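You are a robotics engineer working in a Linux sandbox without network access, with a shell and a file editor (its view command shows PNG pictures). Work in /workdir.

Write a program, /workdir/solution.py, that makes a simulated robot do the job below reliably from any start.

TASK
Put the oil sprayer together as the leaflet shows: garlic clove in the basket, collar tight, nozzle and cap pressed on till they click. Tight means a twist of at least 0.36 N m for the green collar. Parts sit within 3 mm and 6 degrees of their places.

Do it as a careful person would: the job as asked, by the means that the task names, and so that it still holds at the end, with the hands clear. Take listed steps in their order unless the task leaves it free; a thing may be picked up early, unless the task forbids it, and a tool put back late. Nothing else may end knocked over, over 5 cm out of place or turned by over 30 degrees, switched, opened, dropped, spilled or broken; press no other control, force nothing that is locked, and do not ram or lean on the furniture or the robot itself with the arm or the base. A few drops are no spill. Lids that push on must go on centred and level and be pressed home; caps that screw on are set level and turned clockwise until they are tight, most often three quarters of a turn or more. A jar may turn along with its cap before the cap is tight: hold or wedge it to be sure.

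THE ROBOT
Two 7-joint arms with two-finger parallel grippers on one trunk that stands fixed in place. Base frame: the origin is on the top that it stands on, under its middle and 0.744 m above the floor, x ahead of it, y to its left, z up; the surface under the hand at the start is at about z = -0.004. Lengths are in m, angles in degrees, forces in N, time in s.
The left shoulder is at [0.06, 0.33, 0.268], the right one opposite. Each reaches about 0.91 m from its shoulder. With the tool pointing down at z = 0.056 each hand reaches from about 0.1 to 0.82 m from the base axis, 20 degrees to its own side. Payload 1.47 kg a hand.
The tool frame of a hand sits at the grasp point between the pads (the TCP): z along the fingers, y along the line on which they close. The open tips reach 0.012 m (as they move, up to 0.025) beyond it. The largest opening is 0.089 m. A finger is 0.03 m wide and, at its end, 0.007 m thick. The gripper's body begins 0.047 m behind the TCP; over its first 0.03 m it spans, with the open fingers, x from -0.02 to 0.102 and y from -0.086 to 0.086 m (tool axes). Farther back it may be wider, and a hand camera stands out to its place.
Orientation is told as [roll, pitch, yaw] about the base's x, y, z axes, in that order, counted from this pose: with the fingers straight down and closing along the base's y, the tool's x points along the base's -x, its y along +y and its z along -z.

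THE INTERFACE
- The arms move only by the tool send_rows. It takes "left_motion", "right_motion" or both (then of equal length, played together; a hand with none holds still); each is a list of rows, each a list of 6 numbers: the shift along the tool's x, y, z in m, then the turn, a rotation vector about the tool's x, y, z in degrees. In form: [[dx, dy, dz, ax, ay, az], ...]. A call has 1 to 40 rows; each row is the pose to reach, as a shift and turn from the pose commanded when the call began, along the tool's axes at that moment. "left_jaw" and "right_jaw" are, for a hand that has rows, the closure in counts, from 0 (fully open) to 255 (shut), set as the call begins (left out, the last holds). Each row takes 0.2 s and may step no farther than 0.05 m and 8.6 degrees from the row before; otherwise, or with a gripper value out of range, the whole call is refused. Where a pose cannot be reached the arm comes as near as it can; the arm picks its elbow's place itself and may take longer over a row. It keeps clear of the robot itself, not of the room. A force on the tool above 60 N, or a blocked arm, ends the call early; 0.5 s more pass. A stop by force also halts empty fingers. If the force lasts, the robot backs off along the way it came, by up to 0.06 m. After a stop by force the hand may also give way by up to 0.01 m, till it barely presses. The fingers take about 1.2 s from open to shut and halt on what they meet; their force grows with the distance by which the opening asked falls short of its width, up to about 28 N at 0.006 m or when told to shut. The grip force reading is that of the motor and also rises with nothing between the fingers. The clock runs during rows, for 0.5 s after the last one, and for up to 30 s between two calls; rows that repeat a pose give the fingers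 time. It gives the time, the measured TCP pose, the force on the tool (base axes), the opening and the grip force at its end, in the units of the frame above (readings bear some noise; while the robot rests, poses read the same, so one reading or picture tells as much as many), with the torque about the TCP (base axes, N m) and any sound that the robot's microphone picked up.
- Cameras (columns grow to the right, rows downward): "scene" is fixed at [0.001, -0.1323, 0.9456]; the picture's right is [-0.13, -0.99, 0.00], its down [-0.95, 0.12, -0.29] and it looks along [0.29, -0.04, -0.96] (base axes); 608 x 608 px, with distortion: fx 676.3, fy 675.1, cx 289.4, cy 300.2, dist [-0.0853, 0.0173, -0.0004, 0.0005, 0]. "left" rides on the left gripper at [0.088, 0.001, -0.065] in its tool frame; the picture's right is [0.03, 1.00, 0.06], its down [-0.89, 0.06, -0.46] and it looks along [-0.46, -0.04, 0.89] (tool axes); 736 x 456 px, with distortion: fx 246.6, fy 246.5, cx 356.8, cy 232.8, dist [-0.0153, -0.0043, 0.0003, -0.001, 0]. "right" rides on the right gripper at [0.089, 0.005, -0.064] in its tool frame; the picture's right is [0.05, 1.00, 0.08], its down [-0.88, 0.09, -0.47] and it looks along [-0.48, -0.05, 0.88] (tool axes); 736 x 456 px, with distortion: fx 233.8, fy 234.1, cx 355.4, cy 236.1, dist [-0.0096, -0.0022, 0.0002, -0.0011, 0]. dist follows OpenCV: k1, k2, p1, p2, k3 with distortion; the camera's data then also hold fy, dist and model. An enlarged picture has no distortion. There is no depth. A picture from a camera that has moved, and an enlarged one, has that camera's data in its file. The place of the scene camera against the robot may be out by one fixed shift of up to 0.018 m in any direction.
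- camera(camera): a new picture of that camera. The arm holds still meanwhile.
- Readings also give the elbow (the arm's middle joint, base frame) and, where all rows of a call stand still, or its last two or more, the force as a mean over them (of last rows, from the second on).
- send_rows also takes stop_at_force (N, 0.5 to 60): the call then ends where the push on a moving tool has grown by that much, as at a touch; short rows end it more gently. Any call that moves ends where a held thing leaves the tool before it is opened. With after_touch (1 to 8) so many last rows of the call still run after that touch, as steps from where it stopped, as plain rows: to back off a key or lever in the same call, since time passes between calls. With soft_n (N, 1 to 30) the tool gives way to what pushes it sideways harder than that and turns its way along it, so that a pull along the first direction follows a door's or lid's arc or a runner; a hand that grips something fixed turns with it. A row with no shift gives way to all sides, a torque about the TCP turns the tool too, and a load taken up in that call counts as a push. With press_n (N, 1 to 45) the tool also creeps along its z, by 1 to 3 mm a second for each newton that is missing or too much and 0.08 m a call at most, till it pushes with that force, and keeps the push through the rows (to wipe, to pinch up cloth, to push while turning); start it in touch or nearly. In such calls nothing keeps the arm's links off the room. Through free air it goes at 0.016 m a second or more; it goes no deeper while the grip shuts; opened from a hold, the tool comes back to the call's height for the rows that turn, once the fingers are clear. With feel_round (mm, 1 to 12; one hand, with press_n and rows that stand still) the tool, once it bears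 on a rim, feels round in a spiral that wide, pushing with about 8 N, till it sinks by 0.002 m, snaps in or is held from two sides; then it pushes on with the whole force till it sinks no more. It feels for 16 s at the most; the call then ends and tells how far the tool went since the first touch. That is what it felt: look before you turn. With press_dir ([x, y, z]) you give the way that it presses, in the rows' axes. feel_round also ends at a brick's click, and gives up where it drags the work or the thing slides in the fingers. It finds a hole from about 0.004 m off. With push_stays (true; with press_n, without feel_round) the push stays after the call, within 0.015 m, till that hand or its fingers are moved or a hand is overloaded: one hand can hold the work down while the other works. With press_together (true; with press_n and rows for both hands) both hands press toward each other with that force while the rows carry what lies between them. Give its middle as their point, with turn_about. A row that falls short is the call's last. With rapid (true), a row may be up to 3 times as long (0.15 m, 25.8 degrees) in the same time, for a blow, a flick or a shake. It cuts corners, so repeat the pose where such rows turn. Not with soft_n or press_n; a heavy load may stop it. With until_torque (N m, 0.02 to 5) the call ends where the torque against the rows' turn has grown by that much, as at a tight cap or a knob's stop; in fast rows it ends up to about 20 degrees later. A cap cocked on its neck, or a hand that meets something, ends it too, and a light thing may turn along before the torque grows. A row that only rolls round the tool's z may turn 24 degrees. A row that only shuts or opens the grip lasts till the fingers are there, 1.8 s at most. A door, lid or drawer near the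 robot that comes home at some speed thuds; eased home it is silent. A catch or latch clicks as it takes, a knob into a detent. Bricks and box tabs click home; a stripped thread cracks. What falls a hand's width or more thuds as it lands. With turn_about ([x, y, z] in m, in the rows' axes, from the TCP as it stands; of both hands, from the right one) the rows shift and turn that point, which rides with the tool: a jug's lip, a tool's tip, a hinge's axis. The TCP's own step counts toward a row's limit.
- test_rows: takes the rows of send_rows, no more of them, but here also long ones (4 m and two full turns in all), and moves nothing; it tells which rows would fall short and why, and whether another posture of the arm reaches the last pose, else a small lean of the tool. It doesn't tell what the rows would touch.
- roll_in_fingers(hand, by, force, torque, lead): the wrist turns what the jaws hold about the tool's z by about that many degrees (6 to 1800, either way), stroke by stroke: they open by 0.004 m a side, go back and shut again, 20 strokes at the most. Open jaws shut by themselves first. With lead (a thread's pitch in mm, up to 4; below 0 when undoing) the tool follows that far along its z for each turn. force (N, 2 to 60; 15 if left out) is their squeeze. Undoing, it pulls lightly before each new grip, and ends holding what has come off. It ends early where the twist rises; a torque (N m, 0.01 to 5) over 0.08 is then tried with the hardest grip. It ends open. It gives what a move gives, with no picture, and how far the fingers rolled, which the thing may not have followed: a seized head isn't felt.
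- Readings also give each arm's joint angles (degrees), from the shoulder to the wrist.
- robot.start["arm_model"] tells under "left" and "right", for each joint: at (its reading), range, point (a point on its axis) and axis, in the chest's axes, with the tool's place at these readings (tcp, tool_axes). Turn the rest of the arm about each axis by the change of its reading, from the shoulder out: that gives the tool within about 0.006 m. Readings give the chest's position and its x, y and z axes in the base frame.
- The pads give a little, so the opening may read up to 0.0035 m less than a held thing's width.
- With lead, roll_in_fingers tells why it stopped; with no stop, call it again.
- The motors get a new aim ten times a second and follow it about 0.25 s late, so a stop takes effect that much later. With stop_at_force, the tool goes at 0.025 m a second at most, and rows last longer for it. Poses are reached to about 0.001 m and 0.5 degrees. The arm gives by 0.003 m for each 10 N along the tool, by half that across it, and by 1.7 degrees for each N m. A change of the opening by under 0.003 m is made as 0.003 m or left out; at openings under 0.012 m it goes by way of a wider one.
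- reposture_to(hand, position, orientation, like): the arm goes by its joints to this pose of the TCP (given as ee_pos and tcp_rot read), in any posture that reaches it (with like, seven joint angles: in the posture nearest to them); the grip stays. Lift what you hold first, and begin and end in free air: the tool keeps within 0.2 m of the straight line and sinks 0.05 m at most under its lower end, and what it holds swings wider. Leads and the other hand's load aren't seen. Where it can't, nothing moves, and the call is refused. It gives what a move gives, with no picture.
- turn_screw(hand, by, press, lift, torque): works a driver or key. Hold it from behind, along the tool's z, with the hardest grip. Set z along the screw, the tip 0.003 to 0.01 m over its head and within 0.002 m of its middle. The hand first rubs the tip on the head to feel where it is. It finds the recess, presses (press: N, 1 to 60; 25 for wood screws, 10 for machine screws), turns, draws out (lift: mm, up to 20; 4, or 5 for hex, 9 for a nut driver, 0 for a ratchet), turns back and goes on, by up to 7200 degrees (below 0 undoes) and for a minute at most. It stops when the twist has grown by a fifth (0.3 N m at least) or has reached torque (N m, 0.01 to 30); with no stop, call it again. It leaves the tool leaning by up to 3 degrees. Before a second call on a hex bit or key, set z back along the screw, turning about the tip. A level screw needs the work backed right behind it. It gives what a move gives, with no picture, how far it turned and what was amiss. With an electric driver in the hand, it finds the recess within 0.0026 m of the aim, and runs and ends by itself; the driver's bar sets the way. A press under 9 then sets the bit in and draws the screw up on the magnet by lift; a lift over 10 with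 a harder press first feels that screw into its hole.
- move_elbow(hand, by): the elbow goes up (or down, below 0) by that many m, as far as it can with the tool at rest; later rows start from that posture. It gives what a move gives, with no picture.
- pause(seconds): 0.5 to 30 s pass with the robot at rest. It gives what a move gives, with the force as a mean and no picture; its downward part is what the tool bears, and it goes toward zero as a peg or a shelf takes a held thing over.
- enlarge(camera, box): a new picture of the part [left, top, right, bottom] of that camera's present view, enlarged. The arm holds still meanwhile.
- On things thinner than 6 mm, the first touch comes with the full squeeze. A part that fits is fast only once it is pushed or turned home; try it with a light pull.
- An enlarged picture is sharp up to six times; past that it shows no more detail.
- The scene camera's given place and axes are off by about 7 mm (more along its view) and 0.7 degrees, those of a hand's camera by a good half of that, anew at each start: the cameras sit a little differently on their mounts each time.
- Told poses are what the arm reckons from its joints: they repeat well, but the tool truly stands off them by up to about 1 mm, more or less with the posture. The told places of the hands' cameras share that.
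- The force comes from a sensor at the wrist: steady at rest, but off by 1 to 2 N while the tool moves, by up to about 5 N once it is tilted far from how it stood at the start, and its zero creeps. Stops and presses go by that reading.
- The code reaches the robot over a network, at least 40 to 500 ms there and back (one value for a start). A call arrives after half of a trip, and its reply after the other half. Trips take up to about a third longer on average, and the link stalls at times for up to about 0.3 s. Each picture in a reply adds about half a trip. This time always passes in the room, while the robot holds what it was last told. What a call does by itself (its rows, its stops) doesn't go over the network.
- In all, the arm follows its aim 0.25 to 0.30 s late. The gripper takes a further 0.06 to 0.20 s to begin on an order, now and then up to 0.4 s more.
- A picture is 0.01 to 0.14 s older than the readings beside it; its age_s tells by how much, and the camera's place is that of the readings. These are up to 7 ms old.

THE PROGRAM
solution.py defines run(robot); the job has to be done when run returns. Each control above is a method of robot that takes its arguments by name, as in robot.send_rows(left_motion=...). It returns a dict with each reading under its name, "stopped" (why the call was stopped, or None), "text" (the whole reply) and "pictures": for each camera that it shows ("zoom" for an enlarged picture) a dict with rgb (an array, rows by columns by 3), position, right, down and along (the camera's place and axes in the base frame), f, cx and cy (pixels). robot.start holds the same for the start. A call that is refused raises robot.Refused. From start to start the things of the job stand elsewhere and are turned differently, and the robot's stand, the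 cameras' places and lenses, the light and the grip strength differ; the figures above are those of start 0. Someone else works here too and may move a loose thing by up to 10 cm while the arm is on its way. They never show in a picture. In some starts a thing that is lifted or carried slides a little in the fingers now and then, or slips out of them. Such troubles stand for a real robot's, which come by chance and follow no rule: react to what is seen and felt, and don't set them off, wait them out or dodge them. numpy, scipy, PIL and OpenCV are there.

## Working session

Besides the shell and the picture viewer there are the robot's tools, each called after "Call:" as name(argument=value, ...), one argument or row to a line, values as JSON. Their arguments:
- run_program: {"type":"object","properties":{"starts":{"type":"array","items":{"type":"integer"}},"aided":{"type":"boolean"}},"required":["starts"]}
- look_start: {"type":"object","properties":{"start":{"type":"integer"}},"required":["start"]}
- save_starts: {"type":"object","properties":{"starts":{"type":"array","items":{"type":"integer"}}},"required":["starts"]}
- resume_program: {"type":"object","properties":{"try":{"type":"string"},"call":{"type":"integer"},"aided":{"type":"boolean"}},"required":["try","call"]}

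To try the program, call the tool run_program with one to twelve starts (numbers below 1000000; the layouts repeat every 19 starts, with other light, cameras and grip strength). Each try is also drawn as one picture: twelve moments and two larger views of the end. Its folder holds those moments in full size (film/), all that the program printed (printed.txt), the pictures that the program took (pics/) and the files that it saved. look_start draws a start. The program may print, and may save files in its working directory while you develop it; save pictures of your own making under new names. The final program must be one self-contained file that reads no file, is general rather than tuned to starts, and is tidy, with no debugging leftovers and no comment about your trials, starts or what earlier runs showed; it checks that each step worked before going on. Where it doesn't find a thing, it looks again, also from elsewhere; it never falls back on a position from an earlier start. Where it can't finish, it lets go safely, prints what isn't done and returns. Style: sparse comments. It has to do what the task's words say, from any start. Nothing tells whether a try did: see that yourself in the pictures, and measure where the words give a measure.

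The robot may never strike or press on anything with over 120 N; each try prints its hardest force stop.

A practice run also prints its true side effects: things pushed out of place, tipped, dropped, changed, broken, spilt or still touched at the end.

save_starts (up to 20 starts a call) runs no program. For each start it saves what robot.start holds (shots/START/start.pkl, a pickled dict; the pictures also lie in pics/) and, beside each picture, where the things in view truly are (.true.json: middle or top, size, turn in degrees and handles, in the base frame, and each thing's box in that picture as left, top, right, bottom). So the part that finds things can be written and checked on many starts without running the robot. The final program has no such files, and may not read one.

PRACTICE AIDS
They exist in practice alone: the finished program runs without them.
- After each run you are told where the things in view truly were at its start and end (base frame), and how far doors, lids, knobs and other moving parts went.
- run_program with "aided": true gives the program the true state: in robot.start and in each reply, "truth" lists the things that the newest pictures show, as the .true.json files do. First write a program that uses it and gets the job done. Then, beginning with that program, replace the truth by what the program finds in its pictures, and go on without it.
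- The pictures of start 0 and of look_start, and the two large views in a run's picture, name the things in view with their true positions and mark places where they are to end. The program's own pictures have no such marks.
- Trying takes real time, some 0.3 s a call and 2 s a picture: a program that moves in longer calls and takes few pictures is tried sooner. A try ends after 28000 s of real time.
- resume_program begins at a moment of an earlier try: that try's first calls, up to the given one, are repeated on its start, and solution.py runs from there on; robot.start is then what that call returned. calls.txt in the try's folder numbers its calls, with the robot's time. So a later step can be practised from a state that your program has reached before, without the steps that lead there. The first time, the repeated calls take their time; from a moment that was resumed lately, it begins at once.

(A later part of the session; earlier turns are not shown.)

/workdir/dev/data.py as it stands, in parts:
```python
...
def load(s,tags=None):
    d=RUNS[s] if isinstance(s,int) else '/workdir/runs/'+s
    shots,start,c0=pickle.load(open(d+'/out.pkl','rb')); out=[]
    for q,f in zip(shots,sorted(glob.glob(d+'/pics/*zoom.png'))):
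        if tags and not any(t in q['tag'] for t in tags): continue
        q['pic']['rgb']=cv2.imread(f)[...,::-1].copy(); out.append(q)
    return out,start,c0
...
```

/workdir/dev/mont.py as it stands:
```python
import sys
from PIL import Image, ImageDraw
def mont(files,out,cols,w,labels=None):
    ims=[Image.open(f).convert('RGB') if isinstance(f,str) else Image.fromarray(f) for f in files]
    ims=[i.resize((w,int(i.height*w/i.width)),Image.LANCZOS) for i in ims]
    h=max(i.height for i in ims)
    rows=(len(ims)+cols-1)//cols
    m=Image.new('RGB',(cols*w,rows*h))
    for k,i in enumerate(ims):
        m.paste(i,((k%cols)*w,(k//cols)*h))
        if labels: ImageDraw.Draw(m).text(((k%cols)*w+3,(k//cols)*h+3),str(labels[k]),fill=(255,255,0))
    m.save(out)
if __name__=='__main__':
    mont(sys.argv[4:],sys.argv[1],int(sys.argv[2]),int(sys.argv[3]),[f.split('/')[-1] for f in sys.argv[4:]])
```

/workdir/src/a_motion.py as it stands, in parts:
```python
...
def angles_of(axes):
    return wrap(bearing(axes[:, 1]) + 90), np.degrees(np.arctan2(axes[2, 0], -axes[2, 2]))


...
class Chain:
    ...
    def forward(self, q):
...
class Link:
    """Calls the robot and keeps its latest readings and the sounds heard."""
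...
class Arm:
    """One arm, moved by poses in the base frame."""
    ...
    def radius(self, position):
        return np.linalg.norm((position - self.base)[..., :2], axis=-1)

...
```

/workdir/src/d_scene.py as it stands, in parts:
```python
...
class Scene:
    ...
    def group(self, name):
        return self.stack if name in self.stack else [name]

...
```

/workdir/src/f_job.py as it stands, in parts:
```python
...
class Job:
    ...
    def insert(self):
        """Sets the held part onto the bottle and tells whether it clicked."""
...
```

Call:
run_program(
  starts=[2,5,11],
  aided=true,
)

```text
start 2: the program ran to its end; ended at 451 s after 260 calls; force stops 0; side effects: none; picture: runs/018_start2/film.png
truly, at the start (base frame, m): garlic oil bottle middle [0.274, -0.29, 0.054], turned -97.0 degrees; infuser basket middle [0.425, -0.178, 0.049], turned 86.0 degrees; peeled garlic clove middle [0.336, -0.257, 0.004], turned 153.0 degrees; blue seal middle [0.289, -0.107, 0.002], turned -108.0 degrees; white pump middle [0.426, -0.4, 0.031], turned 11.0 degrees; green collar middle [0.428, -0.308, 0.013], turned 107.0 degrees; green nozzle middle [0.287, -0.176, 0.005], turned -38.0 degrees; steel cap middle [0.31, -0.345, 0.016], turned -18.0 degrees; threaded spindle middle [0.382, -0.022, 0.057], turned 110.0 degrees; gas ring leaflet middle [0.608, -0.71, 0.121], turned -87.0 degrees; spindle holder middle [0.382, -0.022, 0.013], turned -70.0 degrees; black thumb nut middle [0.316, -0.044, 0.006], turned 69.0 degrees; bronze washer middle [0.295, 0.016, 0.0], turned -117.0 degrees; pump holder middle [0.366, -0.155, 0.008], turned -87.0 degrees; bronze press head middle [0.277, 0.081, 0.012], turned 93.0 degrees; red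 hand grip middle [0.386, 0.097, 0.004], turned -128.0 degrees
truly, at the end (base frame, m): garlic oil bottle middle [0.279, -0.29, 0.054], turned -101.0 degrees; infuser basket middle [0.279, -0.29, 0.062], turned 89.0 degrees; peeled garlic clove middle [0.279, -0.292, 0.021], turned 41.0 degrees; blue seal middle [0.279, -0.29, 0.113], turned -112.0 degrees; white pump middle [0.279, -0.29, 0.114], turned 27.0 degrees; green collar middle [0.279, -0.29, 0.117], turned 149.0 degrees; green nozzle middle [0.279, -0.29, 0.148], turned -48.0 degrees; steel cap middle [0.279, -0.29, 0.144], turned -18.0 degrees; threaded spindle middle [0.382, -0.022, 0.057], turned 110.0 degrees; bronze press head middle [0.277, 0.081, 0.012], turned 93.0 degrees; red hand grip middle [0.386, 0.097, 0.004], turned -128.0 degrees; bronze washer middle [0.295, 0.016, 0.0], turned -117.0 degrees; spindle holder middle [0.382, -0.022, 0.013], turned -70.0 degrees; pasta press stand middle [0.309, 0.212, 0.036], turned -87.0 degrees; black thumb nut middle [0.316, -0.044, 0.006], turned 69.0 degrees; pasta press leaflet middle [0.567, 0.179, 0.121], turned -87.0 degrees

start 5: the program ran to its end; ended at 675 s after 356 calls; force stops 0; side effects: none; picture: runs/018_start5/film.png
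truly, at the start (base frame, m): garlic oil bottle middle [0.216, -0.291, 0.056], turned -94.0 degrees; infuser basket middle [0.332, -0.26, 0.05], turned -130.0 degrees; peeled garlic clove middle [0.409, -0.164, 0.002], turned 38.0 degrees; blue seal middle [0.229, -0.142, 0.0], turned -98.0 degrees; white pump middle [0.412, -0.35, 0.031], turned -139.0 degrees; green collar middle [0.237, -0.4, 0.011], turned 127.0 degrees; green nozzle middle [0.26, -0.483, 0.003], turned -104.0 degrees; steel cap middle [0.318, -0.355, 0.015], turned -8.0 degrees; threaded spindle middle [0.33, 0.01, 0.047], turned 101.0 degrees; pasta press leaflet middle [0.506, 0.2, 0.133], turned -84.0 degrees; spindle holder middle [0.33, 0.01, 0.009], turned -79.0 degrees; oil sprayer leaflet middle [0.552, -0.247, 0.133], turned -84.0 degrees; pump holder middle [0.333, -0.132, 0.006], turned -91.0 degrees; red hand grip middle [0.313, 0.095, 0.002], turned -84.0 degrees; gas ring leaflet middle [0.596, -0.685, 0.133], turned -84.0 degrees; black thumb nut middle [0.267, 0.01, 0.003], turned 96.0 degrees
truly, at the end (base frame, m): garlic oil bottle middle [0.18, -0.059, 0.056], turned -94.0 degrees; infuser basket middle [0.18, -0.059, 0.065], turned -73.0 degrees; peeled garlic clove middle [0.183, -0.059, 0.021], turned 93.0 degrees; blue seal middle [0.181, -0.059, 0.12], turned -98.0 degrees; white pump middle [0.181, -0.059, 0.121], turned -40.0 degrees; green collar middle [0.18, -0.059, 0.13], turned 127.0 degrees; green nozzle middle [0.26, -0.483, 0.003], turned -104.0 degrees; steel cap middle [0.318, -0.355, 0.015], turned -8.0 degrees; threaded spindle middle [0.33, 0.01, 0.047], turned 101.0 degrees; red hand grip middle [0.313, 0.095, 0.002], turned -84.0 degrees; spindle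 holder middle [0.33, 0.01, 0.009], turned -79.0 degrees; pasta press leaflet middle [0.507, 0.2, 0.133], turned -84.0 degrees; bronze press head middle [0.223, 0.086, 0.008], turned 96.0 degrees; black thumb nut middle [0.267, 0.01, 0.003], turned 96.0 degrees; pasta press stand middle [0.3, 0.242, 0.036], turned -81.0 degrees; bronze washer middle [0.235, -0.045, -0.003], turned -58.0 degrees

start 11: the program ran to its end; ended at 719 s after 402 calls; force stops 0; side effects: none; picture: runs/018_start11/film.png
truly, at the start (base frame, m): garlic oil bottle middle [0.267, -0.328, 0.053], turned 148.0 degrees; infuser basket middle [0.264, -0.175, 0.048], turned -137.0 degrees; peeled garlic clove middle [0.422, -0.298, 0.003], turned 91.0 degrees; blue seal middle [0.403, -0.388, 0.001], turned -140.0 degrees; white pump middle [0.373, -0.311, 0.03], turned 25.0 degrees; green collar middle [0.397, -0.527, 0.012], turned 87.0 degrees; green nozzle middle [0.301, -0.067, 0.004], turned -169.0 degrees; steel cap middle [0.286, -0.415, 0.015], turned -102.0 degrees; threaded spindle middle [0.392, -0.045, 0.049], turned 82.0 degrees; pasta press leaflet middle [0.581, 0.147, 0.135], turned -90.0 degrees; spindle holder middle [0.392, -0.045, 0.01], turned -98.0 degrees; red hand grip middle [0.39, 0.058, 0.003], turned -75.0 degrees; black thumb nut middle [0.332, 0.006, 0.004], turned 134.0 degrees; bronze press head middle [0.303, 0.065, 0.01], turned 102.0 degrees; bronze washer middle [0.27, -0.003, -0.001], turned -91.0 degrees; pump holder middle [0.353, -0.19, 0.007], turned -96.0 degrees
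truly, at the end (base frame, m): garlic oil bottle middle [0.267, -0.327, 0.053], turned 147.0 degrees; infuser basket middle [0.268, -0.326, 0.061], turned -138.0 degrees; peeled garlic clove middle [0.27, -0.326, 0.021], turned 128.0 degrees; blue seal middle [0.268, -0.327, 0.112], turned -115.0 degrees; white pump middle [0.268, -0.327, 0.113], turned -7.0 degrees; green collar middle [0.267, -0.327, 0.115], turned -173.0 degrees; green nozzle middle [0.315, -0.201, 0.004], turned -163.0 degrees; steel cap middle [0.286, -0.415, 0.015], turned -102.0 degrees; white piston middle [0.297, 0.415, 0.011], turned -97.0 degrees; fettuccine die middle [0.282, 0.33, 0.004], turned -60.0 degrees; gas ring leaflet middle [0.584, -0.743, 0.135], turned -90.0 degrees; oil sprayer leaflet middle [0.583, -0.303, 0.135], turned -90.0 degrees; pasta press stand middle [0.35, 0.201, 0.039], turned -76.0 degrees; pump holder middle [0.353, -0.19, 0.007], turned -96.0 degrees
```

```bash
cd /workdir && cat runs/018_start2/notes.txt | cut -c1-200
```

```text
30 72s SURVEY table -0.0036 k 0.964 true -0.0030 0.966 missing []
30 72s STEP place_bottle
30 73s STEP install basket
32 87s grip 0.02083 [425.0 -177.6 116.2] h20 p0 s0
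33 88s confirm basket k0.962 tilt 0.0 (0) err[-0.2 0.5 -0.7] 0.6946
35 91s confirm basket k0.962 tilt 0.0 (0) err[0.3 0.6 -0.7] 0.6197
37 93s carry 0.025 [273.0 -289.2 133.6] h20 p-0 s0
41 99s confirm bottle k0.955 tilt 0.0 (0) err[0.2 1.3 1.1] 0.5942
42 100s held basket k0.962 tilt 0.4 (0) err[-0.3 0.5 -0.3] 0.5663 moved[-0.2 0.5 0.2]
46 107s lowered basket k0.962 tilt 0.4 (0) err[-0.1 0.6 -0.1] 0.00485 (0, 0)
49 109s inspect basket k0.964 tilt 0.5 (0) err[-0.0 0.5 -0.2] 0.63 moved[1.2 1.7 -0.3]
51 110s bore
51 110s STEP install clove
54 113s grip 0.01141 [343.0 -259.4 26.6] h334 p-17 s0
55 113s confirm clove k0.963 tilt 90.0 (0) err[0.2 0.8 0.3] 0.5114
57 118s confirm clove k0.963 tilt 90.0 (0) err[0.6 0.7 0.1] 0.4728
59 120s carry 0.025 [281.0 -289.9 145.0] h-25 p-17 s0
63 125s confirm basket k0.964 tilt 0.0 (0) err[0.5 0.3 -0.0] 0.5703
68 130s lowered clove k0.963 tilt 90.2 (0) err[0.2 0.1 0.2] 0.001293 (0, 0)
72 133s bore
72 133s STEP install seal
75 135s grip 0.01835 [288.4 -106.8 23.6] h20 p0 s0
76 136s confirm seal k0.955 tilt 0.0 (0) err[-0.6 0.4 -0.0] 0.6503
78 141s confirm seal k0.953 tilt 0.0 (0) err[-0.3 0.1 -0.1] 0.6235
80 142s carry 0.025 [274.4 -287.0 138.0] h20 p0 s0
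84 149s confirm basket k0.964 tilt 0.0 (0) err[0.6 0.3 0.0] 0.5578
85 149s held seal k0.953 tilt 0.2 (0) err[-0.4 -0.0 -1.5] 0.5413 moved[-0.0 0.1 0.0]
87 153s lowered seal k0.953 tilt 0.2 (0) err[0.0 -0.3 -1.6] 0.002647 (0, 0)
90 156s inspect seal k0.963 tilt 0.3 (0) err[0.8 1.0 -1.0] 0.6939 moved[0.2 0.7 0.2]
90 156s STEP install pump
93 158s grip 0.02256 [426.5 -399.4 64.7] h-10 p0 s0
94 159s confirm pump k0.965 tilt 0.0 (0) err[0.2 0.7 0.1] 0.5681
96 162s confirm pump k0.961 tilt 0.0 (0) err[0.4 0.5 0.0] 0.5119
98 165s carry 0.025 [272.1 -289.9 151.9] h10 p0 s0
102 170s confirm seal k0.962 tilt 0.0 (0) err[0.7 0.9 -1.1] 0.7185
103 171s held pump k0.961 tilt 0.5 (1) err[-0.7 0.2 -1.4] 0.3589 moved[-0.1 -0.1 -0.5]
106 177s lowered pump k0.961 tilt 0.4 (0) err[-0.3 0.5 -0.5] -4.846e-05 (0, 0)
109 180s inspect pump k0.964 tilt 0.7 (0) err[0.0 0.8 0.2] 0.5249 moved[1.8 0.5 0.5]
109 180s STEP install collar
112 183s grip 0.01794 [427.9 -307.0 26.9] h-70 p0 s0
113 184s confirm collar k0.960 tilt 0.0 (0) err[-0.5 0.3 -1.0] 0.4677
115 188s confirm collar k0.960 tilt 0.0 (0) err[-0.5 0.4 -1.0] 0.5231
117 191s carry 0.025 [274.4 -289.7 142.1] h-70 p0 s0
121 198s confirm pump k0.964 tilt 0.0 (0) err[-0.4 0.3 0.3] 0.5704
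122 199s held collar k0.960 tilt 0.5 (0) err[-0.8 0.0 -0.4] 0.5323 moved[0.2 0.2 -0.6]
125 205s lowered collar k0.960 tilt 0.4 (0) err[-0.5 0.7 -1.6] -0.001106 (0, 0)
128 208s inspect collar k0.964 tilt 0.5 (0) err[-1.1 0.4 -2.0] 0.4894 moved[-0.6 0.1 -1.6]
128 208s STEP tighten
128 208s hold Hold(merit=np.float64(0.019376023998158874), clearance=np.float64(0.01919983133802365), position=array([ 0.2693, -0.2834,  0.08  ]), heading=-75)
138 239s confirm collar k0.964 tilt 0.0 (0) err[-0.4 0.7 -2.0] 0.4168
143 283s stroke 110.1 False False
147 316s stroke 219.9 False False
151 351s stroke 330.2 False False
155 384s stroke 440.3 False False
159 417s stroke 550.5 False False
163 454s stroke 660.4 False False
167 493s stroke 770.3 False False
171 530s stroke 880.1 False False
175 567s stroke 990.3 False False
181 615s stroke 1035 True True
183 621s inspect collar k0.963 tilt 0.5 (0) err[-1.0 0.6 -1.4] 0.4063 moved[-0.8 0.4 -0.7]
188 645s STEP install nozzle
190 647s grip 0.025 [286.5 -175.1 25.9] h30 p0 s0
191 648s confirm nozzle k0.962 tilt 0.0 (0) err[0.2 1.0 0.2] 0.5311
193 653s confirm nozzle k0.958 tilt 0.0 (0) err[0.2 1.0 0.2] 0.6763
195 656s carry 0.025 [271.8 -290.9 172.1] h380 p-0 s0
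199 667s confirm pump k0.964 tilt 0.0 (0) err[-0.0 0.2 0.4] 0.4242
200 667s held nozzle k0.958 tilt 1.7 (0) err[0.3 0.2 -0.2] 0.3741 moved[0.0 0.4 0.4]
203 681s lowered nozzle k0.958 tilt 1.7 (1) err[0.1 0.9 0.2] 0.006122 (0, 0)
206 691s push [-0.4  0.5 11.3] [ 0.0014  0.0002 -0.0004] [-0.0012 -0.0004 -0.0081]
210 701s inspect nozzle k0.964 tilt 0.5 (1) err[-1.2 0.5 -3.1] 0.5264 moved[-0.5 -1.0 1.8]
210 701s STEP click nozzle
211 702s inspect nozzle k0.964 tilt 0.5 (1) err[-1.2 0.4 -3.0] 0.5264 moved[-0.5 -1.1 1.8]
219 719s push [ 0.5  1.2 12.7] [ 0.0016  0.0002 -0.0045] [-0.0017 -0.0008 -0.012 ]
223 726s inspect nozzle k0.964 tilt 0.7 (1) err[-0.9 0.1 -2.6] 0.4702 moved[2.0 -0.7 -1.8]
223 726s STEP install cap
226 728s grip 0.01678 [314.9 -348.4 32.0] h-40 p-17 s0
227 729s confirm cap k0.956 tilt 0.0 (0) err[-1.1 0.7 -1.5] 0.6108
229 735s confirm cap k0.966 tilt 0.0 (0) err[-1.5 0.5 -1.3] 0.6035
231 738s carry 0.025 [277.3 -294.1 164.7] h-40 p-17 s0
235 743s confirm collar k0.963 tilt 0.5 (0) err[-0.2 0.4 -1.6] 0.5076
236 744s held cap k0.966 tilt 0.4 (1) err[-1.0 0.0 -0.5] 0.5334 moved[0.3 0.6 0.6]
238 750s lowered cap k0.966 tilt 0.4 (1) err[-1.6 0.8 -1.2] 0.001615 (0, 0)
241 758s push [-0.1 -0.5 12.8] [ 0.0013  0.     -0.0001] [-0.0017  0.0002 -0.0065]
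245 764s inspect cap k0.965 tilt 0.1 (0) err[-1.0 -0.0 -0.9] 0.578 moved[0.6 0.9 1.0]
245 764s STEP click cap
246 765s inspect cap k0.965 tilt 0.1 (0) err[-1.0 -0.0 -1.0] 0.5748 moved[0.6 0.9 0.9]
254 781s push [ 1.   0.5 17.3] [ 0.0015 -0.0001 -0.0015] [-0.0023 -0.0004 -0.012 ]
258 787s inspect cap k0.964 tilt 0.3 (0) err[-0.7 0.4 -0.9] 0.5541 moved[3.1 -0.7 -0.0]
260 790s END bas[0.0 0.0 0.5] t0 clo[0.0 -2.0 -1.5] t120 sea[0.0 0.0 -0.1] t0 pum[0.0 0.0 -0.1] t0 col[0.0 0.0 -0.3] t0 noz[0.0 0.0 0.6] t1 cap[0.0 0.0 -0.5] t0 ['snap', 'snap'] 450.7
```

```bash
cd /workdir && grep -v "confirm\|stroke" runs/018_start5/notes.txt | cut -c1-170; grep -A100 "STEP tighten" runs/018_start11/notes.txt | grep -v stroke| cut -c1-170
```

```text
29 75s SURVEY table -0.0052 k 1.038 true -0.0050 1.042 missing []
29 75s STEP place_bottle
31 90s grip 0.025 [220.1 -289.8 126.6] h10 p-10 s0
36 95s carry 0.025 [183.7 -59.2 128.6] h10 p-10 s0
40 103s held bottle k1.027 tilt 0.6 (0) err[1.0 0.3 1.6] 0.5322 moved[0.1 -0.1 -0.1]
45 108s STEP install basket
48 110s grip 0.025 [331.5 -259.6 122.1] h10 p0 s0
53 116s carry 0.025 [179.1 -59.7 139.4] h60 p0 s0
58 123s held basket k1.036 tilt 0.1 (0) err[0.4 0.3 0.1] 0.5267 moved[0.2 -0.0 0.1]
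60 130s lowered basket k1.036 tilt 0.1 (1) err[1.9 0.9 0.3] 0.005362 (0, 0)
63 132s inspect basket k1.038 tilt 0.3 (0) err[1.1 0.7 0.2] 0.7438 moved[0.1 0.6 0.0]
65 134s bore
65 134s STEP install clove
68 136s grip 0.003937 [408.8 -163.1 22.7] h59 p0 s0
73 143s carry 0.025 [178.5 -58.5 149.4] h57 p0 s0
81 154s lowered clove k1.037 tilt 90.1 (0) err[0.4 -0.2 1.9] 0.000304 (0, 0)
85 158s bore
85 158s STEP install seal
88 159s grip 0.01331 [228.6 -141.2 22.5] h70 p0 s0
93 167s carry 0.025 [178.7 -58.4 145.5] h70 p0 s0
98 174s held seal k1.015 tilt 1.1 (1) err[0.8 -0.2 1.0] 0.6249 moved[-0.1 0.1 1.1]
101 179s lowered seal k1.015 tilt 1.1 (1) err[0.0 0.5 1.4] 0.0034 (0, 0)
104 182s inspect seal k1.037 tilt 0.5 (0) err[0.4 0.0 0.3] 0.7204 moved[-0.4 -0.3 0.2]
104 182s STEP install pump
107 185s grip 0.01914 [412.0 -349.9 66.5] h-40 p0 s0
112 192s carry 0.025 [178.9 -59.0 160.1] h60 p0 s0
117 201s held pump k1.034 tilt 0.5 (0) err[-0.1 -0.2 0.5] 0.45 moved[-0.1 0.0 -0.6]
120 206s lowered pump k1.034 tilt 0.4 (0) err[0.0 0.7 0.1] 0.0002288 (0, 0)
123 209s inspect pump k1.037 tilt 0.9 (0) err[0.6 0.6 1.0] 0.5792 moved[1.3 -0.4 0.9]
123 209s STEP install collar
126 212s grip 0.0234 [240.3 -400.8 24.5] h-20 p-10 s0
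131 220s carry 0.025 [184.0 -59.1 149.2] h-20 p-10 s0
136 232s held collar k1.034 tilt 0.3 (0) err[0.4 -0.3 -0.1] 0.5578 moved[-0.1 -0.1 0.4]
141 242s lowered collar k1.034 tilt 0.2 (0) err[0.8 -0.0 0.2] -0.001492 (0, 0)
144 245s inspect collar k1.038 tilt 0.6 (0) err[-0.1 0.4 -0.3] 0.4757 moved[-0.3 0.4 -2.1]
144 245s STEP tighten
144 245s hold Hold(merit=np.float64(0.013275092183581791), clearance=np.float64(0.008025092183581793), position=array([ 0.1815, -0.05  ,  0.0837]), heading=-100)
150 256s TROUBLE the left hand met something on its way
184 302s SURVEY table -0.0052 k 1.038 true -0.0050 1.042 missing []
184 302s STEP tighten
184 302s hold Hold(merit=np.float64(0.015106882923738824), clearance=np.float64(0.009856882923738826), position=array([ 0.1817, -0.0484,  0.0855]), heading=-100)
190 317s TROUBLE the left hand met something on its way
224 360s SURVEY table -0.0052 k 1.038 true -0.0050 1.042 missing []
224 360s STEP tighten
224 360s hold Hold(merit=np.float64(0.015235086840848441), clearance=np.float64(0.009985086840848444), position=array([ 0.1818, -0.0485,  0.0856]), heading=-100)
231 377s TROUBLE the left hand met something on its way
265 424s SURVEY table -0.0052 k 1.038 true -0.0050 1.042 missing []
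265 424s STEP tighten
265 424s hold Hold(merit=np.float64(0.015243182678560091), clearance=np.float64(0.009993182678560093), position=array([ 0.1818, -0.0485,  0.0856]), heading=-100)
270 442s TROUBLE the left hand met something on its way
304 487s SURVEY table -0.0052 k 1.038 true -0.0050 1.042 missing []
304 487s STEP tighten
304 488s hold Hold(merit=np.float64(0.01199514595769137), clearance=np.float64(0.006745145957691372), position=array([ 0.1818, -0.0486,  0.0854]), heading=-100)
310 503s TROUBLE the left hand met something on its way
344 550s SURVEY table -0.0052 k 1.038 true -0.0050 1.042 missing [] bottle k1.029 tilt 0.0 (0) err[-0.8 -0.1 3.0]
344 550s STEP tighten
344 550s hold Hold(merit=np.float64(0.012418551766715018), clearance=np.float64(0.00716855176671502), position=array([ 0.1816, -0.0484,  0.0858]), heading=-100)
351 566s TROUBLE the left hand met something on its way
356 570s END bas[0.0 0.0 -0.6] t0 clo[3.0 0.0 -1.7] t120 sea[1.0 0.0 -0.9] t0 pum[1.0 0.0 -0.6] t0 col[0.0 0.0 5.4] t0 BAD noz[80.0 -424.0 -153.6] t0 BAD cap[138.0 -296.0
125 210s STEP tighten
125 210s hold Hold(merit=np.float64(0.020999999999999998), clearance=np.float64(0.01847200669272943), position=array([ 0.2663, -0.3182,  0.0795]), heading=-85)
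135 237s confirm collar k0.962 tilt 0.0 (0) err[-0.5 0.4 -0.5] 0.4213
176 534s inspect collar k0.962 tilt 0.5 (0) err[-0.4 0.9 -0.0] 0.4466 moved[-0.2 0.1 -1.0]
181 559s STEP install nozzle
183 561s grip 0.02386 [302.0 -66.7 25.4] h50 p0 s0
184 562s confirm nozzle k0.961 tilt 0.0 (0) err[0.7 -0.2 0.8] 0.5227
186 567s confirm nozzle k0.957 tilt 0.0 (0) err[0.8 0.1 0.7] 0.6585
188 569s carry 0.025 [267.8 -325.6 171.5] h50 p0 s0
192 582s confirm pump k0.964 tilt 0.0 (0) err[0.4 -0.1 0.8] 0.4557
193 582s held nozzle k0.957 tilt 1.7 (0) err[-0.4 0.6 0.7] 0.4661 moved[0.1 0.6 -0.3]
197 598s lowered nozzle k0.957 tilt 1.7 (0) err[0.1 0.1 0.6] 0.008964 (0, 0)
200 610s push [-2.4 -0.4 11.2] [ 0.0001  0.0001 -0.0019] [-0.001   0.0001 -0.0076]
204 620s inspect nozzle k0.963 tilt 0.5 (179) err[-125.7 -43.9 139.3] 0.2375 moved[0.5 -0.2 -3.5]
204 620s TROUBLE the nozzle does not sit in its place
235 662s SURVEY table -0.0037 k 0.963 true -0.0040 0.966 missing []
235 662s STEP install nozzle
238 672s inspect nozzle k0.963 tilt 0.7 (180) err[-43.4 -121.2 140.7] 0.2073 moved[2.4 2.8 -2.0]
241 674s grip -0.0014 [315.7 -201.6 26.0] h10 p0 s0
242 675s confirm nozzle k0.962 tilt 0.0 (180) err[0.0 -0.3 1.4] 0.2819
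242 675s TROUBLE the nozzle is no longer where it was
271 714s SURVEY table -0.0037 k 0.963 true -0.0040 0.966 missing []
271 714s STEP install nozzle
276 724s inspect nozzle k0.963 tilt 1.7 (180) err[-46.1 -125.4 139.3] 0.1982 moved[0.4 -1.7 -3.5]
279 726s grip -0.0023 [316.0 -201.6 26.0] h20 p0 s0
280 727s confirm nozzle k0.962 tilt 0.0 (180) err[-0.0 -0.0 1.3] 0.3019
282 733s confirm nozzle k0.959 tilt 0.0 (180) err[-0.8 -0.2 1.3] 0.3012
283 734s TROUBLE the fingers met something beside the nozzle
312 769s SURVEY table -0.0037 k 0.963 true -0.0040 0.966 missing []
312 769s STEP install nozzle
315 775s inspect nozzle k0.963 tilt 1.5 (180) err[-43.6 -121.1 140.8] 0.2113 moved[2.2 2.8 -2.0]
318 778s grip -0.0018 [315.7 -201.5 25.9] h20 p0 s0
319 778s confirm nozzle k0.962 tilt 0.0 (180) err[-0.1 -0.4 1.3] 0.3299
321 784s confirm nozzle k0.958 tilt 0.0 (180) err[-0.6 0.0 1.2] 0.2903
321 784s TROUBLE the nozzle is no longer where it was
350 823s SURVEY table -0.0037 k 0.963 true -0.0040 0.966 missing []
350 823s STEP install nozzle
353 830s inspect nozzle k0.963 tilt 1.4 (180) err[-43.8 -121.1 141.0] 0.2052 moved[2.5 2.8 -1.8]
356 832s grip -0.0028 [315.7 -201.6 26.2] h10 p0 s0
357 833s confirm nozzle k0.962 tilt 0.0 (180) err[-0.1 -0.5 1.6] 0.3024
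359 839s confirm nozzle k0.958 tilt 0.0 (180) err[-0.6 -0.4 1.5] 0.2991
359 839s TROUBLE the nozzle is no longer where it was
388 879s SURVEY table -0.0037 k 0.963 true -0.0040 0.966 missing []
388 879s STEP install nozzle
393 889s inspect nozzle k0.963 tilt 2.2 (180) err[-43.9 -126.6 140.9] 0.2041 moved[2.3 -2.9 -1.8]
396 891s grip -0.0014 [315.7 -201.7 25.4] h10 p0 s0
397 892s confirm nozzle k0.962 tilt 0.0 (180) err[-0.5 0.2 0.8] 0.3071
399 896s confirm nozzle k0.958 tilt 0.0 (180) err[-0.4 -0.1 0.7] 0.3168
400 897s TROUBLE the fingers met something beside the nozzle
402 900s END bas[1.0 1.0 0.5] t0 clo[3.0 1.0 -2.5] t120 sea[1.0 0.0 -0.1] t0 pum[1.0 0.0 -0.1] t0 col[0.0 0.0 -0.3] t0 noz[48.0 126.0 -142.4] t180 BAD cap[19.0 -88.0 -128
```

```bash
cd /workdir && cat > dev/lg.sh <<'EOF'
#!/bin/bash
# lg.sh run from to
awk -v a=$2 -v b=$3 '{n=($1=="#")?$2:$1} n+0>=a && n+0<=b' /workdir/runs/$1/log.txt | cut -c1-${4:-200}
EOF
chmod +x dev/lg.sh; dev/lg.sh 018_start5 145 155; dev/lg.sh 018_start5 230 231;  dev/lg.sh 018_start11 193 203 | sed 's/q\[[^]]*\]//'; dev/lg.sh 018_start2 201 222 | sed 's/q\[[^]]*\]//'
```

```text
145 (1.0) send 250.0 r [184.6 -60.4 300.5] [-0.2 -9.9 160.0] F[0.2 0.3 -0.5] T[-0.03 0.05 0.01] g65.6 q[33 -37 18 136 20 84 65]   collar 180 -59 130 y127.0 t0
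146 (2.1) send 253.7 r [319.6 -530.2 299.0] [0.2 0.0 89.9] F[0.3 0.3 -0.3] T[-0.06 0.05 0.01] g65.6 q[-4 -34 -26 132 -14 79 67]   collar 180 -59 130 y127.0 t0
147 (0.9) send 255.5 l [330.2 249.5 359.6] [0.1 0.0 -0.1] F[0.0 0.2 0.7] T[-0.03 0.00 -0.01] g88.8 q[46 -41 -19 128 -12 91 -148]   collar 180 -59 130 y127.0 t0
148 (3.3) repo 262.0 l [279.6 -0.0 300.3] [-0.4 89.4 89.8] F[1.4 0.8 1.3] T[0.16 0.00 -0.23] g88.8 q[-66 86 108 150 146 -8 142]   collar 180 -59 130 y127.0 t0
149 (0.8) send 263.6 l [180.9 -50.1 219.9] [-14.2 89.7 65.5] F[0.9 1.3 1.3] T[0.16 -0.03 -0.11] g88.8 q[-54 85 93 157 133 5 142]   collar 180 -59 130 y127.0 t0
150 (2.9) send 268.7 l [184.2 -49.4 113.8] [-59.9 88.6 19.6] F[0.7 1.2 1.2] T[0.14 -0.03 -0.10] g88.8 q[-54 97 71 154 108 2 141] row 4 (left hand): the arm was blocked (forearm on something outside) {
# 150 TROUBLE the left hand met something on its way
151 (0.6) send 269.7 r [319.6 -529.9 300.0] [0.2 0.0 90.0] F[0.1 0.4 -0.3] T[-0.07 0.02 0.00] g65.6 q[-4 -34 -26 132 -14 79 67]  {'the left forearm leant on something, up to 5 N': '', 'hardest press o
152 (0.5) send 270.6 l [184.5 -49.6 114.0] [-60.8 88.6 18.8] F[0.8 1.2 1.3] T[0.16 -0.03 -0.10] g88.8 q[-54 97 71 154 108 2 141]  {'the left forearm leant on something, up to 5 N': '', 'hardest press 
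153 (0.8) send 272.1 l [184.3 -49.1 220.1] [-60.2 88.6 19.4] F[0.6 1.0 1.2] T[0.15 -0.03 -0.08] g88.8 q[-54 84 94 157 131 4 144]  {'the left forearm leant on something, up to 5 N': '', 'hardest press 
154 (1.1) send 274.1 l [320.4 80.1 300.1] [-14.8 89.4 75.2] F[0.7 1.1 1.4] T[0.19 0.00 -0.13] g88.8 q[-73 104 111 144 140 -30 142]  {'hardest press of base, trunk or arm so far': '63 N'} collar 180 -5
155 (4.6) repo 283.2 l [330.4 250.0 359.6] [-0.1 0.3 0.3] F[0.2 -0.1 0.6] T[0.01 0.03 -0.01] g88.8 q[49 -41 -20 128 -13 92 -147]  {'hardest press of base, trunk or arm so far': '63 N'} collar 180 -59 
230 (1.4) send 423.3 l [180.9 -48.4 219.7] [2.9 89.3 82.9] F[1.2 1.0 1.3] T[0.17 -0.04 -0.16] g88.8 q[-54 84 93 157 134 5 141]  {'hardest press of base, trunk or arm so far': '64 N'} collar 180 -59 13
231 (3.2) send 428.5 l [183.3 -49.1 112.9] [-43.9 88.4 35.9] F[0.6 1.1 1.6] T[0.21 -0.05 -0.08] g88.8 q[-53 96 71 153 110 2 138] row 4 (left hand): the arm was blocked (forearm on something outside) {
# 231 TROUBLE the left hand met something on its way
193 (0.7) enla  nozzle 248 -349 180 y-169.0 t0
# 193 held nozzle k0.957 tilt 1.7 (0) err[-0.4 0.6 0.7] 0.4661 moved[0.1 0.6 -0.3]
194 (4.6) send 363.8 r [268.0 -326.7 182.8] [0.1 0.0 -130.0] F[-1.2 -0.3 0.3] T[0.05 -0.17 0.00] g15.2    nozzle 267 -328 161 y-169.0 t0
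195 (3.0) send 364.6 r [269.1 -325.7 183.0] [0.2 0.0 -130.0] F[-1.4 -0.3 0.2] T[0.06 -0.20 -0.01] g15.2    nozzle 268 -327 162 y-169.0 t0
196 (2.9) send 365.4 r [269.0 -325.7 182.9] [0.2 0.1 -130.0] F[-1.2 -0.4 0.1] T[0.06 -0.17 -0.01] g15.2    nozzle 268 -327 161 y-169.0 t0
197 (5.3) send 366.8 r [269.1 -326.2 176.8] [0.2 0.0 -130.0] F[-2.0 -0.4 1.5] T[0.04 -0.14 0.00] g15.2  row 4: touch  nozzle 268 -327 155 y-169.0 t0
# 197 lowered nozzle k0.957 tilt 1.7 (0) err[0.1 0.1 0.6] 0.008964 (0, 0)
198 (3.3) send 367.6 r [268.7 -326.3 175.8] [0.2 0.1 -130.0] F[-2.4 -0.5 5.2] T[0.00 -0.09 -0.01] g15.2    nozzle 268 -327 154 y-169.0 t0
199 (4.1) send 368.4 r [269.9 -326.3 175.2] [0.3 0.1 -130.0] F[-3.4 -0.1 9.4] T[-0.02 -0.10 -0.01] g15.2    nozzle 269 -327 154 y-169.0 t0
200 (4.2) send 369.1 r [269.2 -326.1 174.9] [0.4 0.2 -130.0] F[-3.4 -0.6 11.5] T[-0.03 -0.06 0.00] g15.2    nozzle 268 -327 153 y-169.0 t0
# 200 push [-2.4 -0.4 11.2] [ 0.0001  0.0001 -0.0019] [-0.001   0.0001 -0.0076]
201 (3.1) send 369.9 r [268.6 -326.3 175.0] [0.2 0.0 -130.0] F[-1.8 -0.3 2.9] T[0.00 -0.12 0.00] g15.2    nozzle 268 -327 154 y-169.0 t0
202 (3.6) send 370.9 r [268.5 -326.3 174.0] [0.2 0.0 -130.0] F[-1.3 0.2 0.1] T[-0.02 -0.18 -0.01] g27.2    nozzle 266 -323 154 y-163.0 t35
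203 (2.5) send 372.1 r [268.7 -326.6 224.3] [0.2 0.0 -130.0] F[-0.9 -0.1 0.1] T[0.03 -0.12 -0.01] g27.2   {'heard': 'thud'} nozzle 316 -202 5 y-165.0 t169
201 (4.3) send 379.4 r [271.8 -289.7 183.2] [0.0 -0.3 -160.2] F[0.0 -0.1 0.1] T[0.02 -0.02 0.00] g15.1    nozzle 271 -290 162 y-48.0 t0
202 (2.8) send 380.2 r [272.6 -290.2 184.2] [0.0 -0.4 -160.2] F[0.1 -0.1 0.0] T[0.02 0.00 0.00] g15.1    nozzle 272 -290 163 y-48.0 t0
203 (6.0) send 381.6 r [272.0 -290.5 173.8] [0.0 -0.4 -160.2] F[0.1 -0.1 -2.9] T[0.04 0.03 -0.01] g15.1  row 4: touch  nozzle 272 -291 153 y-48.0 t1
# 203 lowered nozzle k0.958 tilt 1.7 (1) err[0.1 0.9 0.2] 0.006122 (0, 0)
204 (3.6) send 382.4 r [272.9 -290.4 173.8] [0.1 -0.2 -160.2] F[0.7 -0.1 2.0] T[0.03 -0.01 0.00] g15.1    nozzle 272 -291 153 y-48.0 t0
205 (3.5) send 383.3 r [273.4 -290.1 173.8] [0.1 0.0 -160.2] F[0.7 -0.8 7.7] T[0.01 0.01 -0.01] g15.1    nozzle 273 -290 153 y-48.0 t0
206 (3.6) send 384.1 r [273.4 -290.3 173.4] [0.1 0.1 -160.2] F[-0.3 0.5 11.2] T[0.05 0.02 0.00] g15.1    nozzle 273 -290 152 y-48.0 t0
# 206 push [-0.4  0.5 11.3] [ 0.0014  0.0002 -0.0004] [-0.0012 -0.0004 -0.0081]
207 (3.9) send 384.9 r [273.4 -290.6 173.4] [0.0 -0.5 -160.2] F[0.1 -0.2 -4.1] T[0.03 0.00 0.00] g15.1    nozzle 273 -291 152 y-48.0 t1
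208 (4.1) send 386.6 r [273.8 -290.3 173.1] [0.1 -0.3 -160.2] F[0.2 -0.1 0.0] T[0.03 0.01 0.00] g26.8    nozzle 273 -291 152 y-48.0 t1
209 (0.7) send 387.8 r [273.8 -289.9 225.0] [0.1 -0.3 -160.2] F[0.2 -0.1 0.0] T[0.02 0.01 -0.01] g26.8    nozzle 273 -291 152 y-48.0 t1
210 (0.8) enla  nozzle 273 -291 152 y-48.0 t1
# 210 inspect nozzle k0.964 tilt 0.5 (1) err[-1.2 0.5 -3.1] 0.5264 moved[-0.5 -1.0 1.8]
# 210 STEP click nozzle
211 (0.7) enla  nozzle 273 -291 152 y-48.0 t1
# 211 inspect nozzle k0.964 tilt 0.5 (1) err[-1.2 0.4 -3.0] 0.5264 moved[-0.5 -1.1 1.8]
212 (0.6) send 389.5 r [273.6 -290.1 230.4] [0.1 -0.2 -160.2] F[0.2 -0.1 -0.2] T[0.03 0.01 -0.01] g26.8    nozzle 273 -291 152 y-48.0 t1
213 (0.8) send 391.1 r [272.3 -291.1 229.2] [0.1 -0.2 -170.0] F[0.3 -0.1 -0.1] T[0.03 0.02 -0.01] g0.0    nozzle 273 -291 152 y-48.0 t1
214 (1.2) send 393.4 r [271.8 -290.9 193.9] [0.0 -0.3 -169.9] F[0.2 -0.2 0.1] T[0.04 0.01 -0.01] g0.0    nozzle 273 -291 152 y-48.0 t1
215 (2.7) send 394.8 r [272.4 -290.9 184.8] [0.0 -0.3 -169.9] F[0.5 -0.1 0.5] T[0.04 0.00 -0.01] g0.0  row 4: touch  nozzle 274 -291 152 y-48.0 t0
216 (2.7) send 395.6 r [272.3 -290.6 184.7] [0.1 0.0 -169.9] F[0.4 -0.4 5.4] T[0.03 0.02 -0.01] g0.0    nozzle 274 -290 152 y-48.0 t0
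217 (3.0) send 396.4 r [273.6 -290.4 184.8] [0.0 0.3 -169.9] F[-0.3 0.0 11.0] T[0.05 0.02 0.00] g0.0    nozzle 276 -290 152 y-48.0 t1
218 (2.9) send 397.3 r [274.1 -290.3 182.7] [0.1 0.5 -169.9] F[0.3 -0.2 11.9] T[0.01 -0.01 -0.01] g0.0    nozzle 276 -290 150 y-48.0 t1
219 (2.7) send 398.1 r [274.0 -290.7 180.3] [0.0 0.5 -169.9] F[0.7 1.0 12.8] T[0.06 -0.04 0.00] g0.0   {'heard': 'snap'} nozzle 276 -290 148 y-48.0 t1
# 219 push [ 0.5  1.2 12.7] [ 0.0016  0.0002 -0.0045] [-0.0017 -0.0008 -0.012 ]
220 (3.2) send 398.9 r [273.7 -290.6 180.6] [0.1 -0.2 -169.9] F[-0.1 -0.1 0.9] T[0.03 0.03 -0.01] g0.0    nozzle 275 -290 148 y-48.0 t1
221 (2.4) send 399.9 r [273.6 -290.5 200.7] [0.0 -0.2 -169.9] F[0.3 -0.1 -0.2] T[0.03 0.02 -0.01] g0.0    nozzle 275 -290 148 y-48.0 t1
222 (0.7) send 401.0 r [273.1 -290.9 220.6] [0.0 -0.3 -169.9] F[0.2 -0.1 -0.1] T[0.03 0.01 -0.01] g42.5    nozzle 275 -290 148 y-48.0 t1
```

```bash
cd /workdir && cat >> dev/data.py <<'EOF'
def shots(run,tag):
    return load(run,[tag])[0]
EOF
python - <<'EOF'
import sys; sys.path.insert(0,'/workdir/dev')
from data import *
ims=[]
for r in ('018_start2','018_start5','018_start11'):
    ims+=[q['pic']['rgb'][:,140:596] for q in shots(r,'clove_inside')]
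mont(ims[0::2]+ims[1::2],'/workdir/pics/bore1.png',3,400)
EOF
```

```text
(no output)
```

View /workdir/pics/bore1.png

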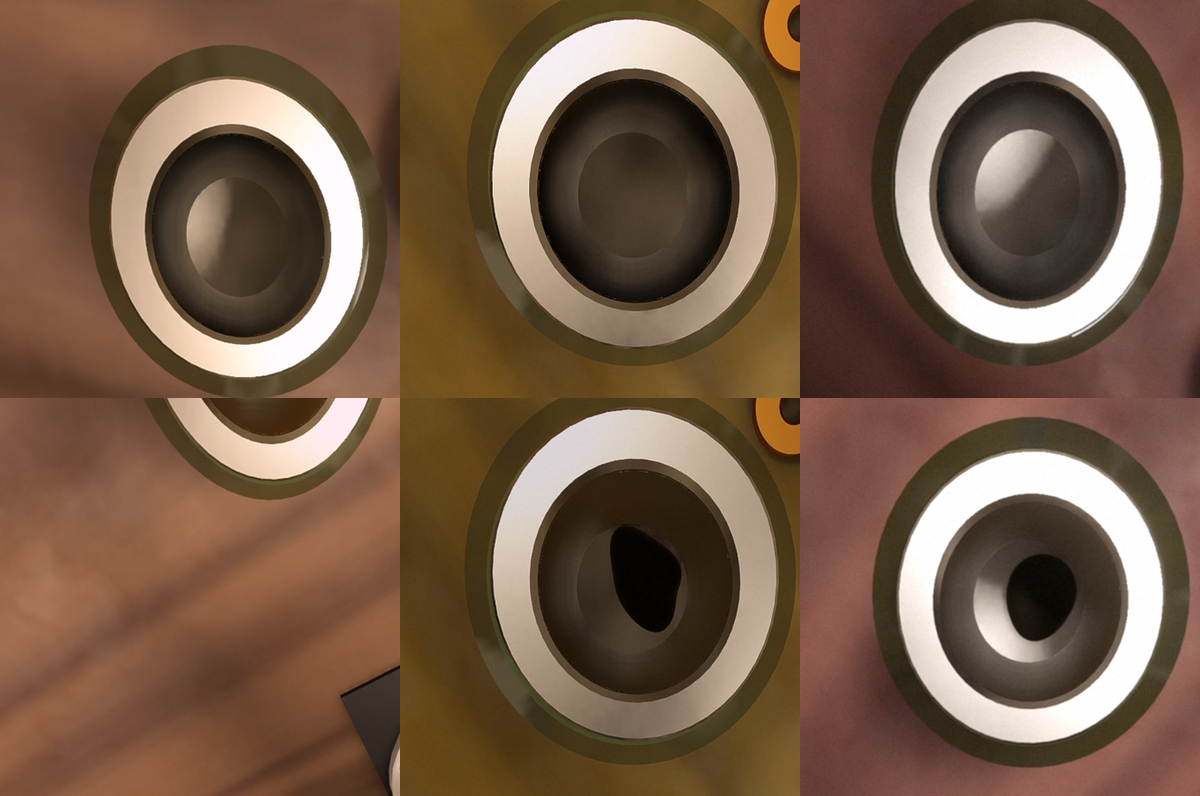

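```bash
cd /workdir && cat > /tmp/l1.py <<'EOF'
import sys,re; sys.path.insert(0,'/workdir/dev')
from data import *
from e_plan import *
class R: start=pickle.load(open('/workdir/runs/018_start5/out.pkl','rb'))[1]
l=Arm(Link(R),'left')
print(np.c_[l.chain.point,l.chain.axis,l.chain.low,l.chain.high])
print(l.chain.forward(np.array([-54,97,71,154,108,2,141.]))[2])
for f in sorted(glob.glob('/workdir/runs/01[4568]*/log.txt')):
    for line in open(f):
        if ' l [' in line and re.search(r' g[56]\d\.',line):
            q=np.array(re.search(r'q\[([^]]*)\]',line).group(1).split(),float); p,A,P,_=l.chain.forward(q)
            print(f.split('/')[-2],p.round(3),'h%.0f'%angles_of(A)[0],q,'elbow',P[3].round(3),'wrist',P[5].round(3),'r%.3f'%l.radius(P[4])); break
for s in range(19):
    T=json.load(open(glob.glob(f'/workdir/shots/{s}/pics/*scene*.true.json')[0])); T=T if isinstance(T,list) else T['things']
    print(s,[t['centre'][:2] for t in T if 'bottle' in t['name']],end='; ')
EOF
python /tmp/l1.py; grep -n "^150" runs/018_start5/log.txt | cut -c150-
```

```text
[[   0.0599    0.3302    0.2679    0.        0.       -1.     -175.      175.    ]
 [   0.0599    0.3302    0.2679    0.4983    0.867     0.     -116.      118.    ]
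 [   0.1012    0.3065    0.557    -0.1408    0.0809   -0.9867 -175.      175.    ]
 [   0.1402    0.2724    0.5487    0.6538    0.756    -0.0313   -3.      181.    ]
 [   0.4053    0.0445    0.5818   -0.7476    0.6518    0.1275 -175.      175.    ]
 [   0.4053    0.0445    0.5818    0.6572    0.7537    0.      -95.      178.    ]
 [   0.4626   -0.0055    0.4849   -0.0002    0.0002    1.     -175.      175.    ]]
[[0.0599 0.3302 0.2679]
 [0.0599 0.3302 0.2679]
 [0.2308 0.5655 0.2322]
 [0.2698 0.5347 0.2152]
 [0.273  0.1856 0.1776]
 [0.273  0.1856 0.1776]
 [0.2096 0.0988 0.1173]]
014_start1 [ 0.228 -0.142  0.075] h-75 [ -4.  56.  52. 149. 148.  72. 140.] elbow [0.323 0.307 0.405] wrist [0.21  0.107 0.139] r0.269
014_start2 [ 0.272 -0.279  0.082] h-70 [ 19.  58.  49. 123. 164.  67. 145.] elbow [0.299 0.206 0.394] wrist [ 0.229 -0.033  0.146] r0.401
016_start10 [ 0.293 -0.249  0.076] h-84 [ -6.  81.  65. 118. 136.  36. 137.] elbow [0.356 0.314 0.292] wrist [0.32  0.001 0.136] r0.419
016_start11 [ 0.269 -0.317  0.077] h-85 [ 10.  76.  61. 108. 142.  40. 141.] elbow [0.338 0.235 0.314] wrist [ 0.295 -0.068  0.142] r0.462
016_start12 [ 0.356 -0.315  0.08 ] h-75 [  8.  77.  61. 102. 147.  40. 140.] elbow [0.342 0.244 0.309] wrist [ 0.342 -0.066  0.144] r0.486
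016_start13 [ 0.211 -0.264  0.078] h-85 [  6.  71.  59. 125. 146.  52. 137.] elbow [0.34  0.256 0.338] wrist [ 0.24  -0.014  0.136] r0.388
016_start14 [ 0.249 -0.162  0.08 ] h-80 [-14.  68.  59. 141. 140.  54. 136.] elbow [0.344 0.355 0.353] wrist [0.257 0.09  0.139] r0.311
016_start15 [ 0.297 -0.401  0.08 ] h-85 [ 23.  83.  63.  84. 137.  31. 148.] elbow [0.312 0.172 0.28 ] wrist [ 0.316 -0.151  0.144] r0.546
016_start17 [ 0.276 -0.137  0.082] h-70 [-14.  63.  56. 146. 146.  66. 135.] elbow [0.337 0.354 0.375] wrist [0.243 0.113 0.138] r0.284
016_start22 [ 0.243 -0.224  0.075] h-84 [ -4.  72.  60. 129. 140.  48. 138.] elbow [0.349 0.305 0.334] wrist [0.269 0.026 0.136] r0.369
016_start9 [ 0.331 -0.405  0.081] h-85 [ 23.  85.  65.  78. 131.  26. 152.] elbow [0.312 0.172 0.271] wrist [ 0.345 -0.156  0.15 ] r0.564
018_start11 [ 0.267 -0.318  0.076] h-85 [ 10.  77.  61. 108. 141.  41. 142.] elbow [0.339 0.234 0.309] wrist [ 0.292 -0.068  0.137] r0.461
018_start2 [ 0.27  -0.281  0.076] h-75 [  9.  70.  57. 120. 154.  57. 136.] elbow [0.335 0.242 0.341] wrist [ 0.256 -0.03   0.134] r0.410
0 [[0.246, -0.009]]; 1 [[0.225, -0.156]]; 2 [[0.274, -0.29]]; 3 [[0.235, -0.237]]; 4 [[0.213, -0.194]]; 5 [[0.216, -0.291]]; 6 [[0.206, -0.14]]; 7 [[0.296, -0.433]]; 8 [[0.382, -0.486]]; 9 [[0.328, -0.412]]; 10 [[0.283, -0.261]]; 11 [[0.267, -0.328]]; 12 [[0.365, -0.325]]; 13 [[0.21, -0.275]]; 14 [[0.245, -0.177]]; 15 [[0.301, -0.407]]; 16 [[0.271, -0.215]]; 17 [[0.281, -0.15]]; 18 [[0.404, -0.522]]; ): the arm was blocked (forearm on something outside) {'the left forearm leant on something, up to 64 N': '', 'hardest press of base, trunk or arm so far': '63 N'} collar 180 -59 130 y127.0 t0
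```

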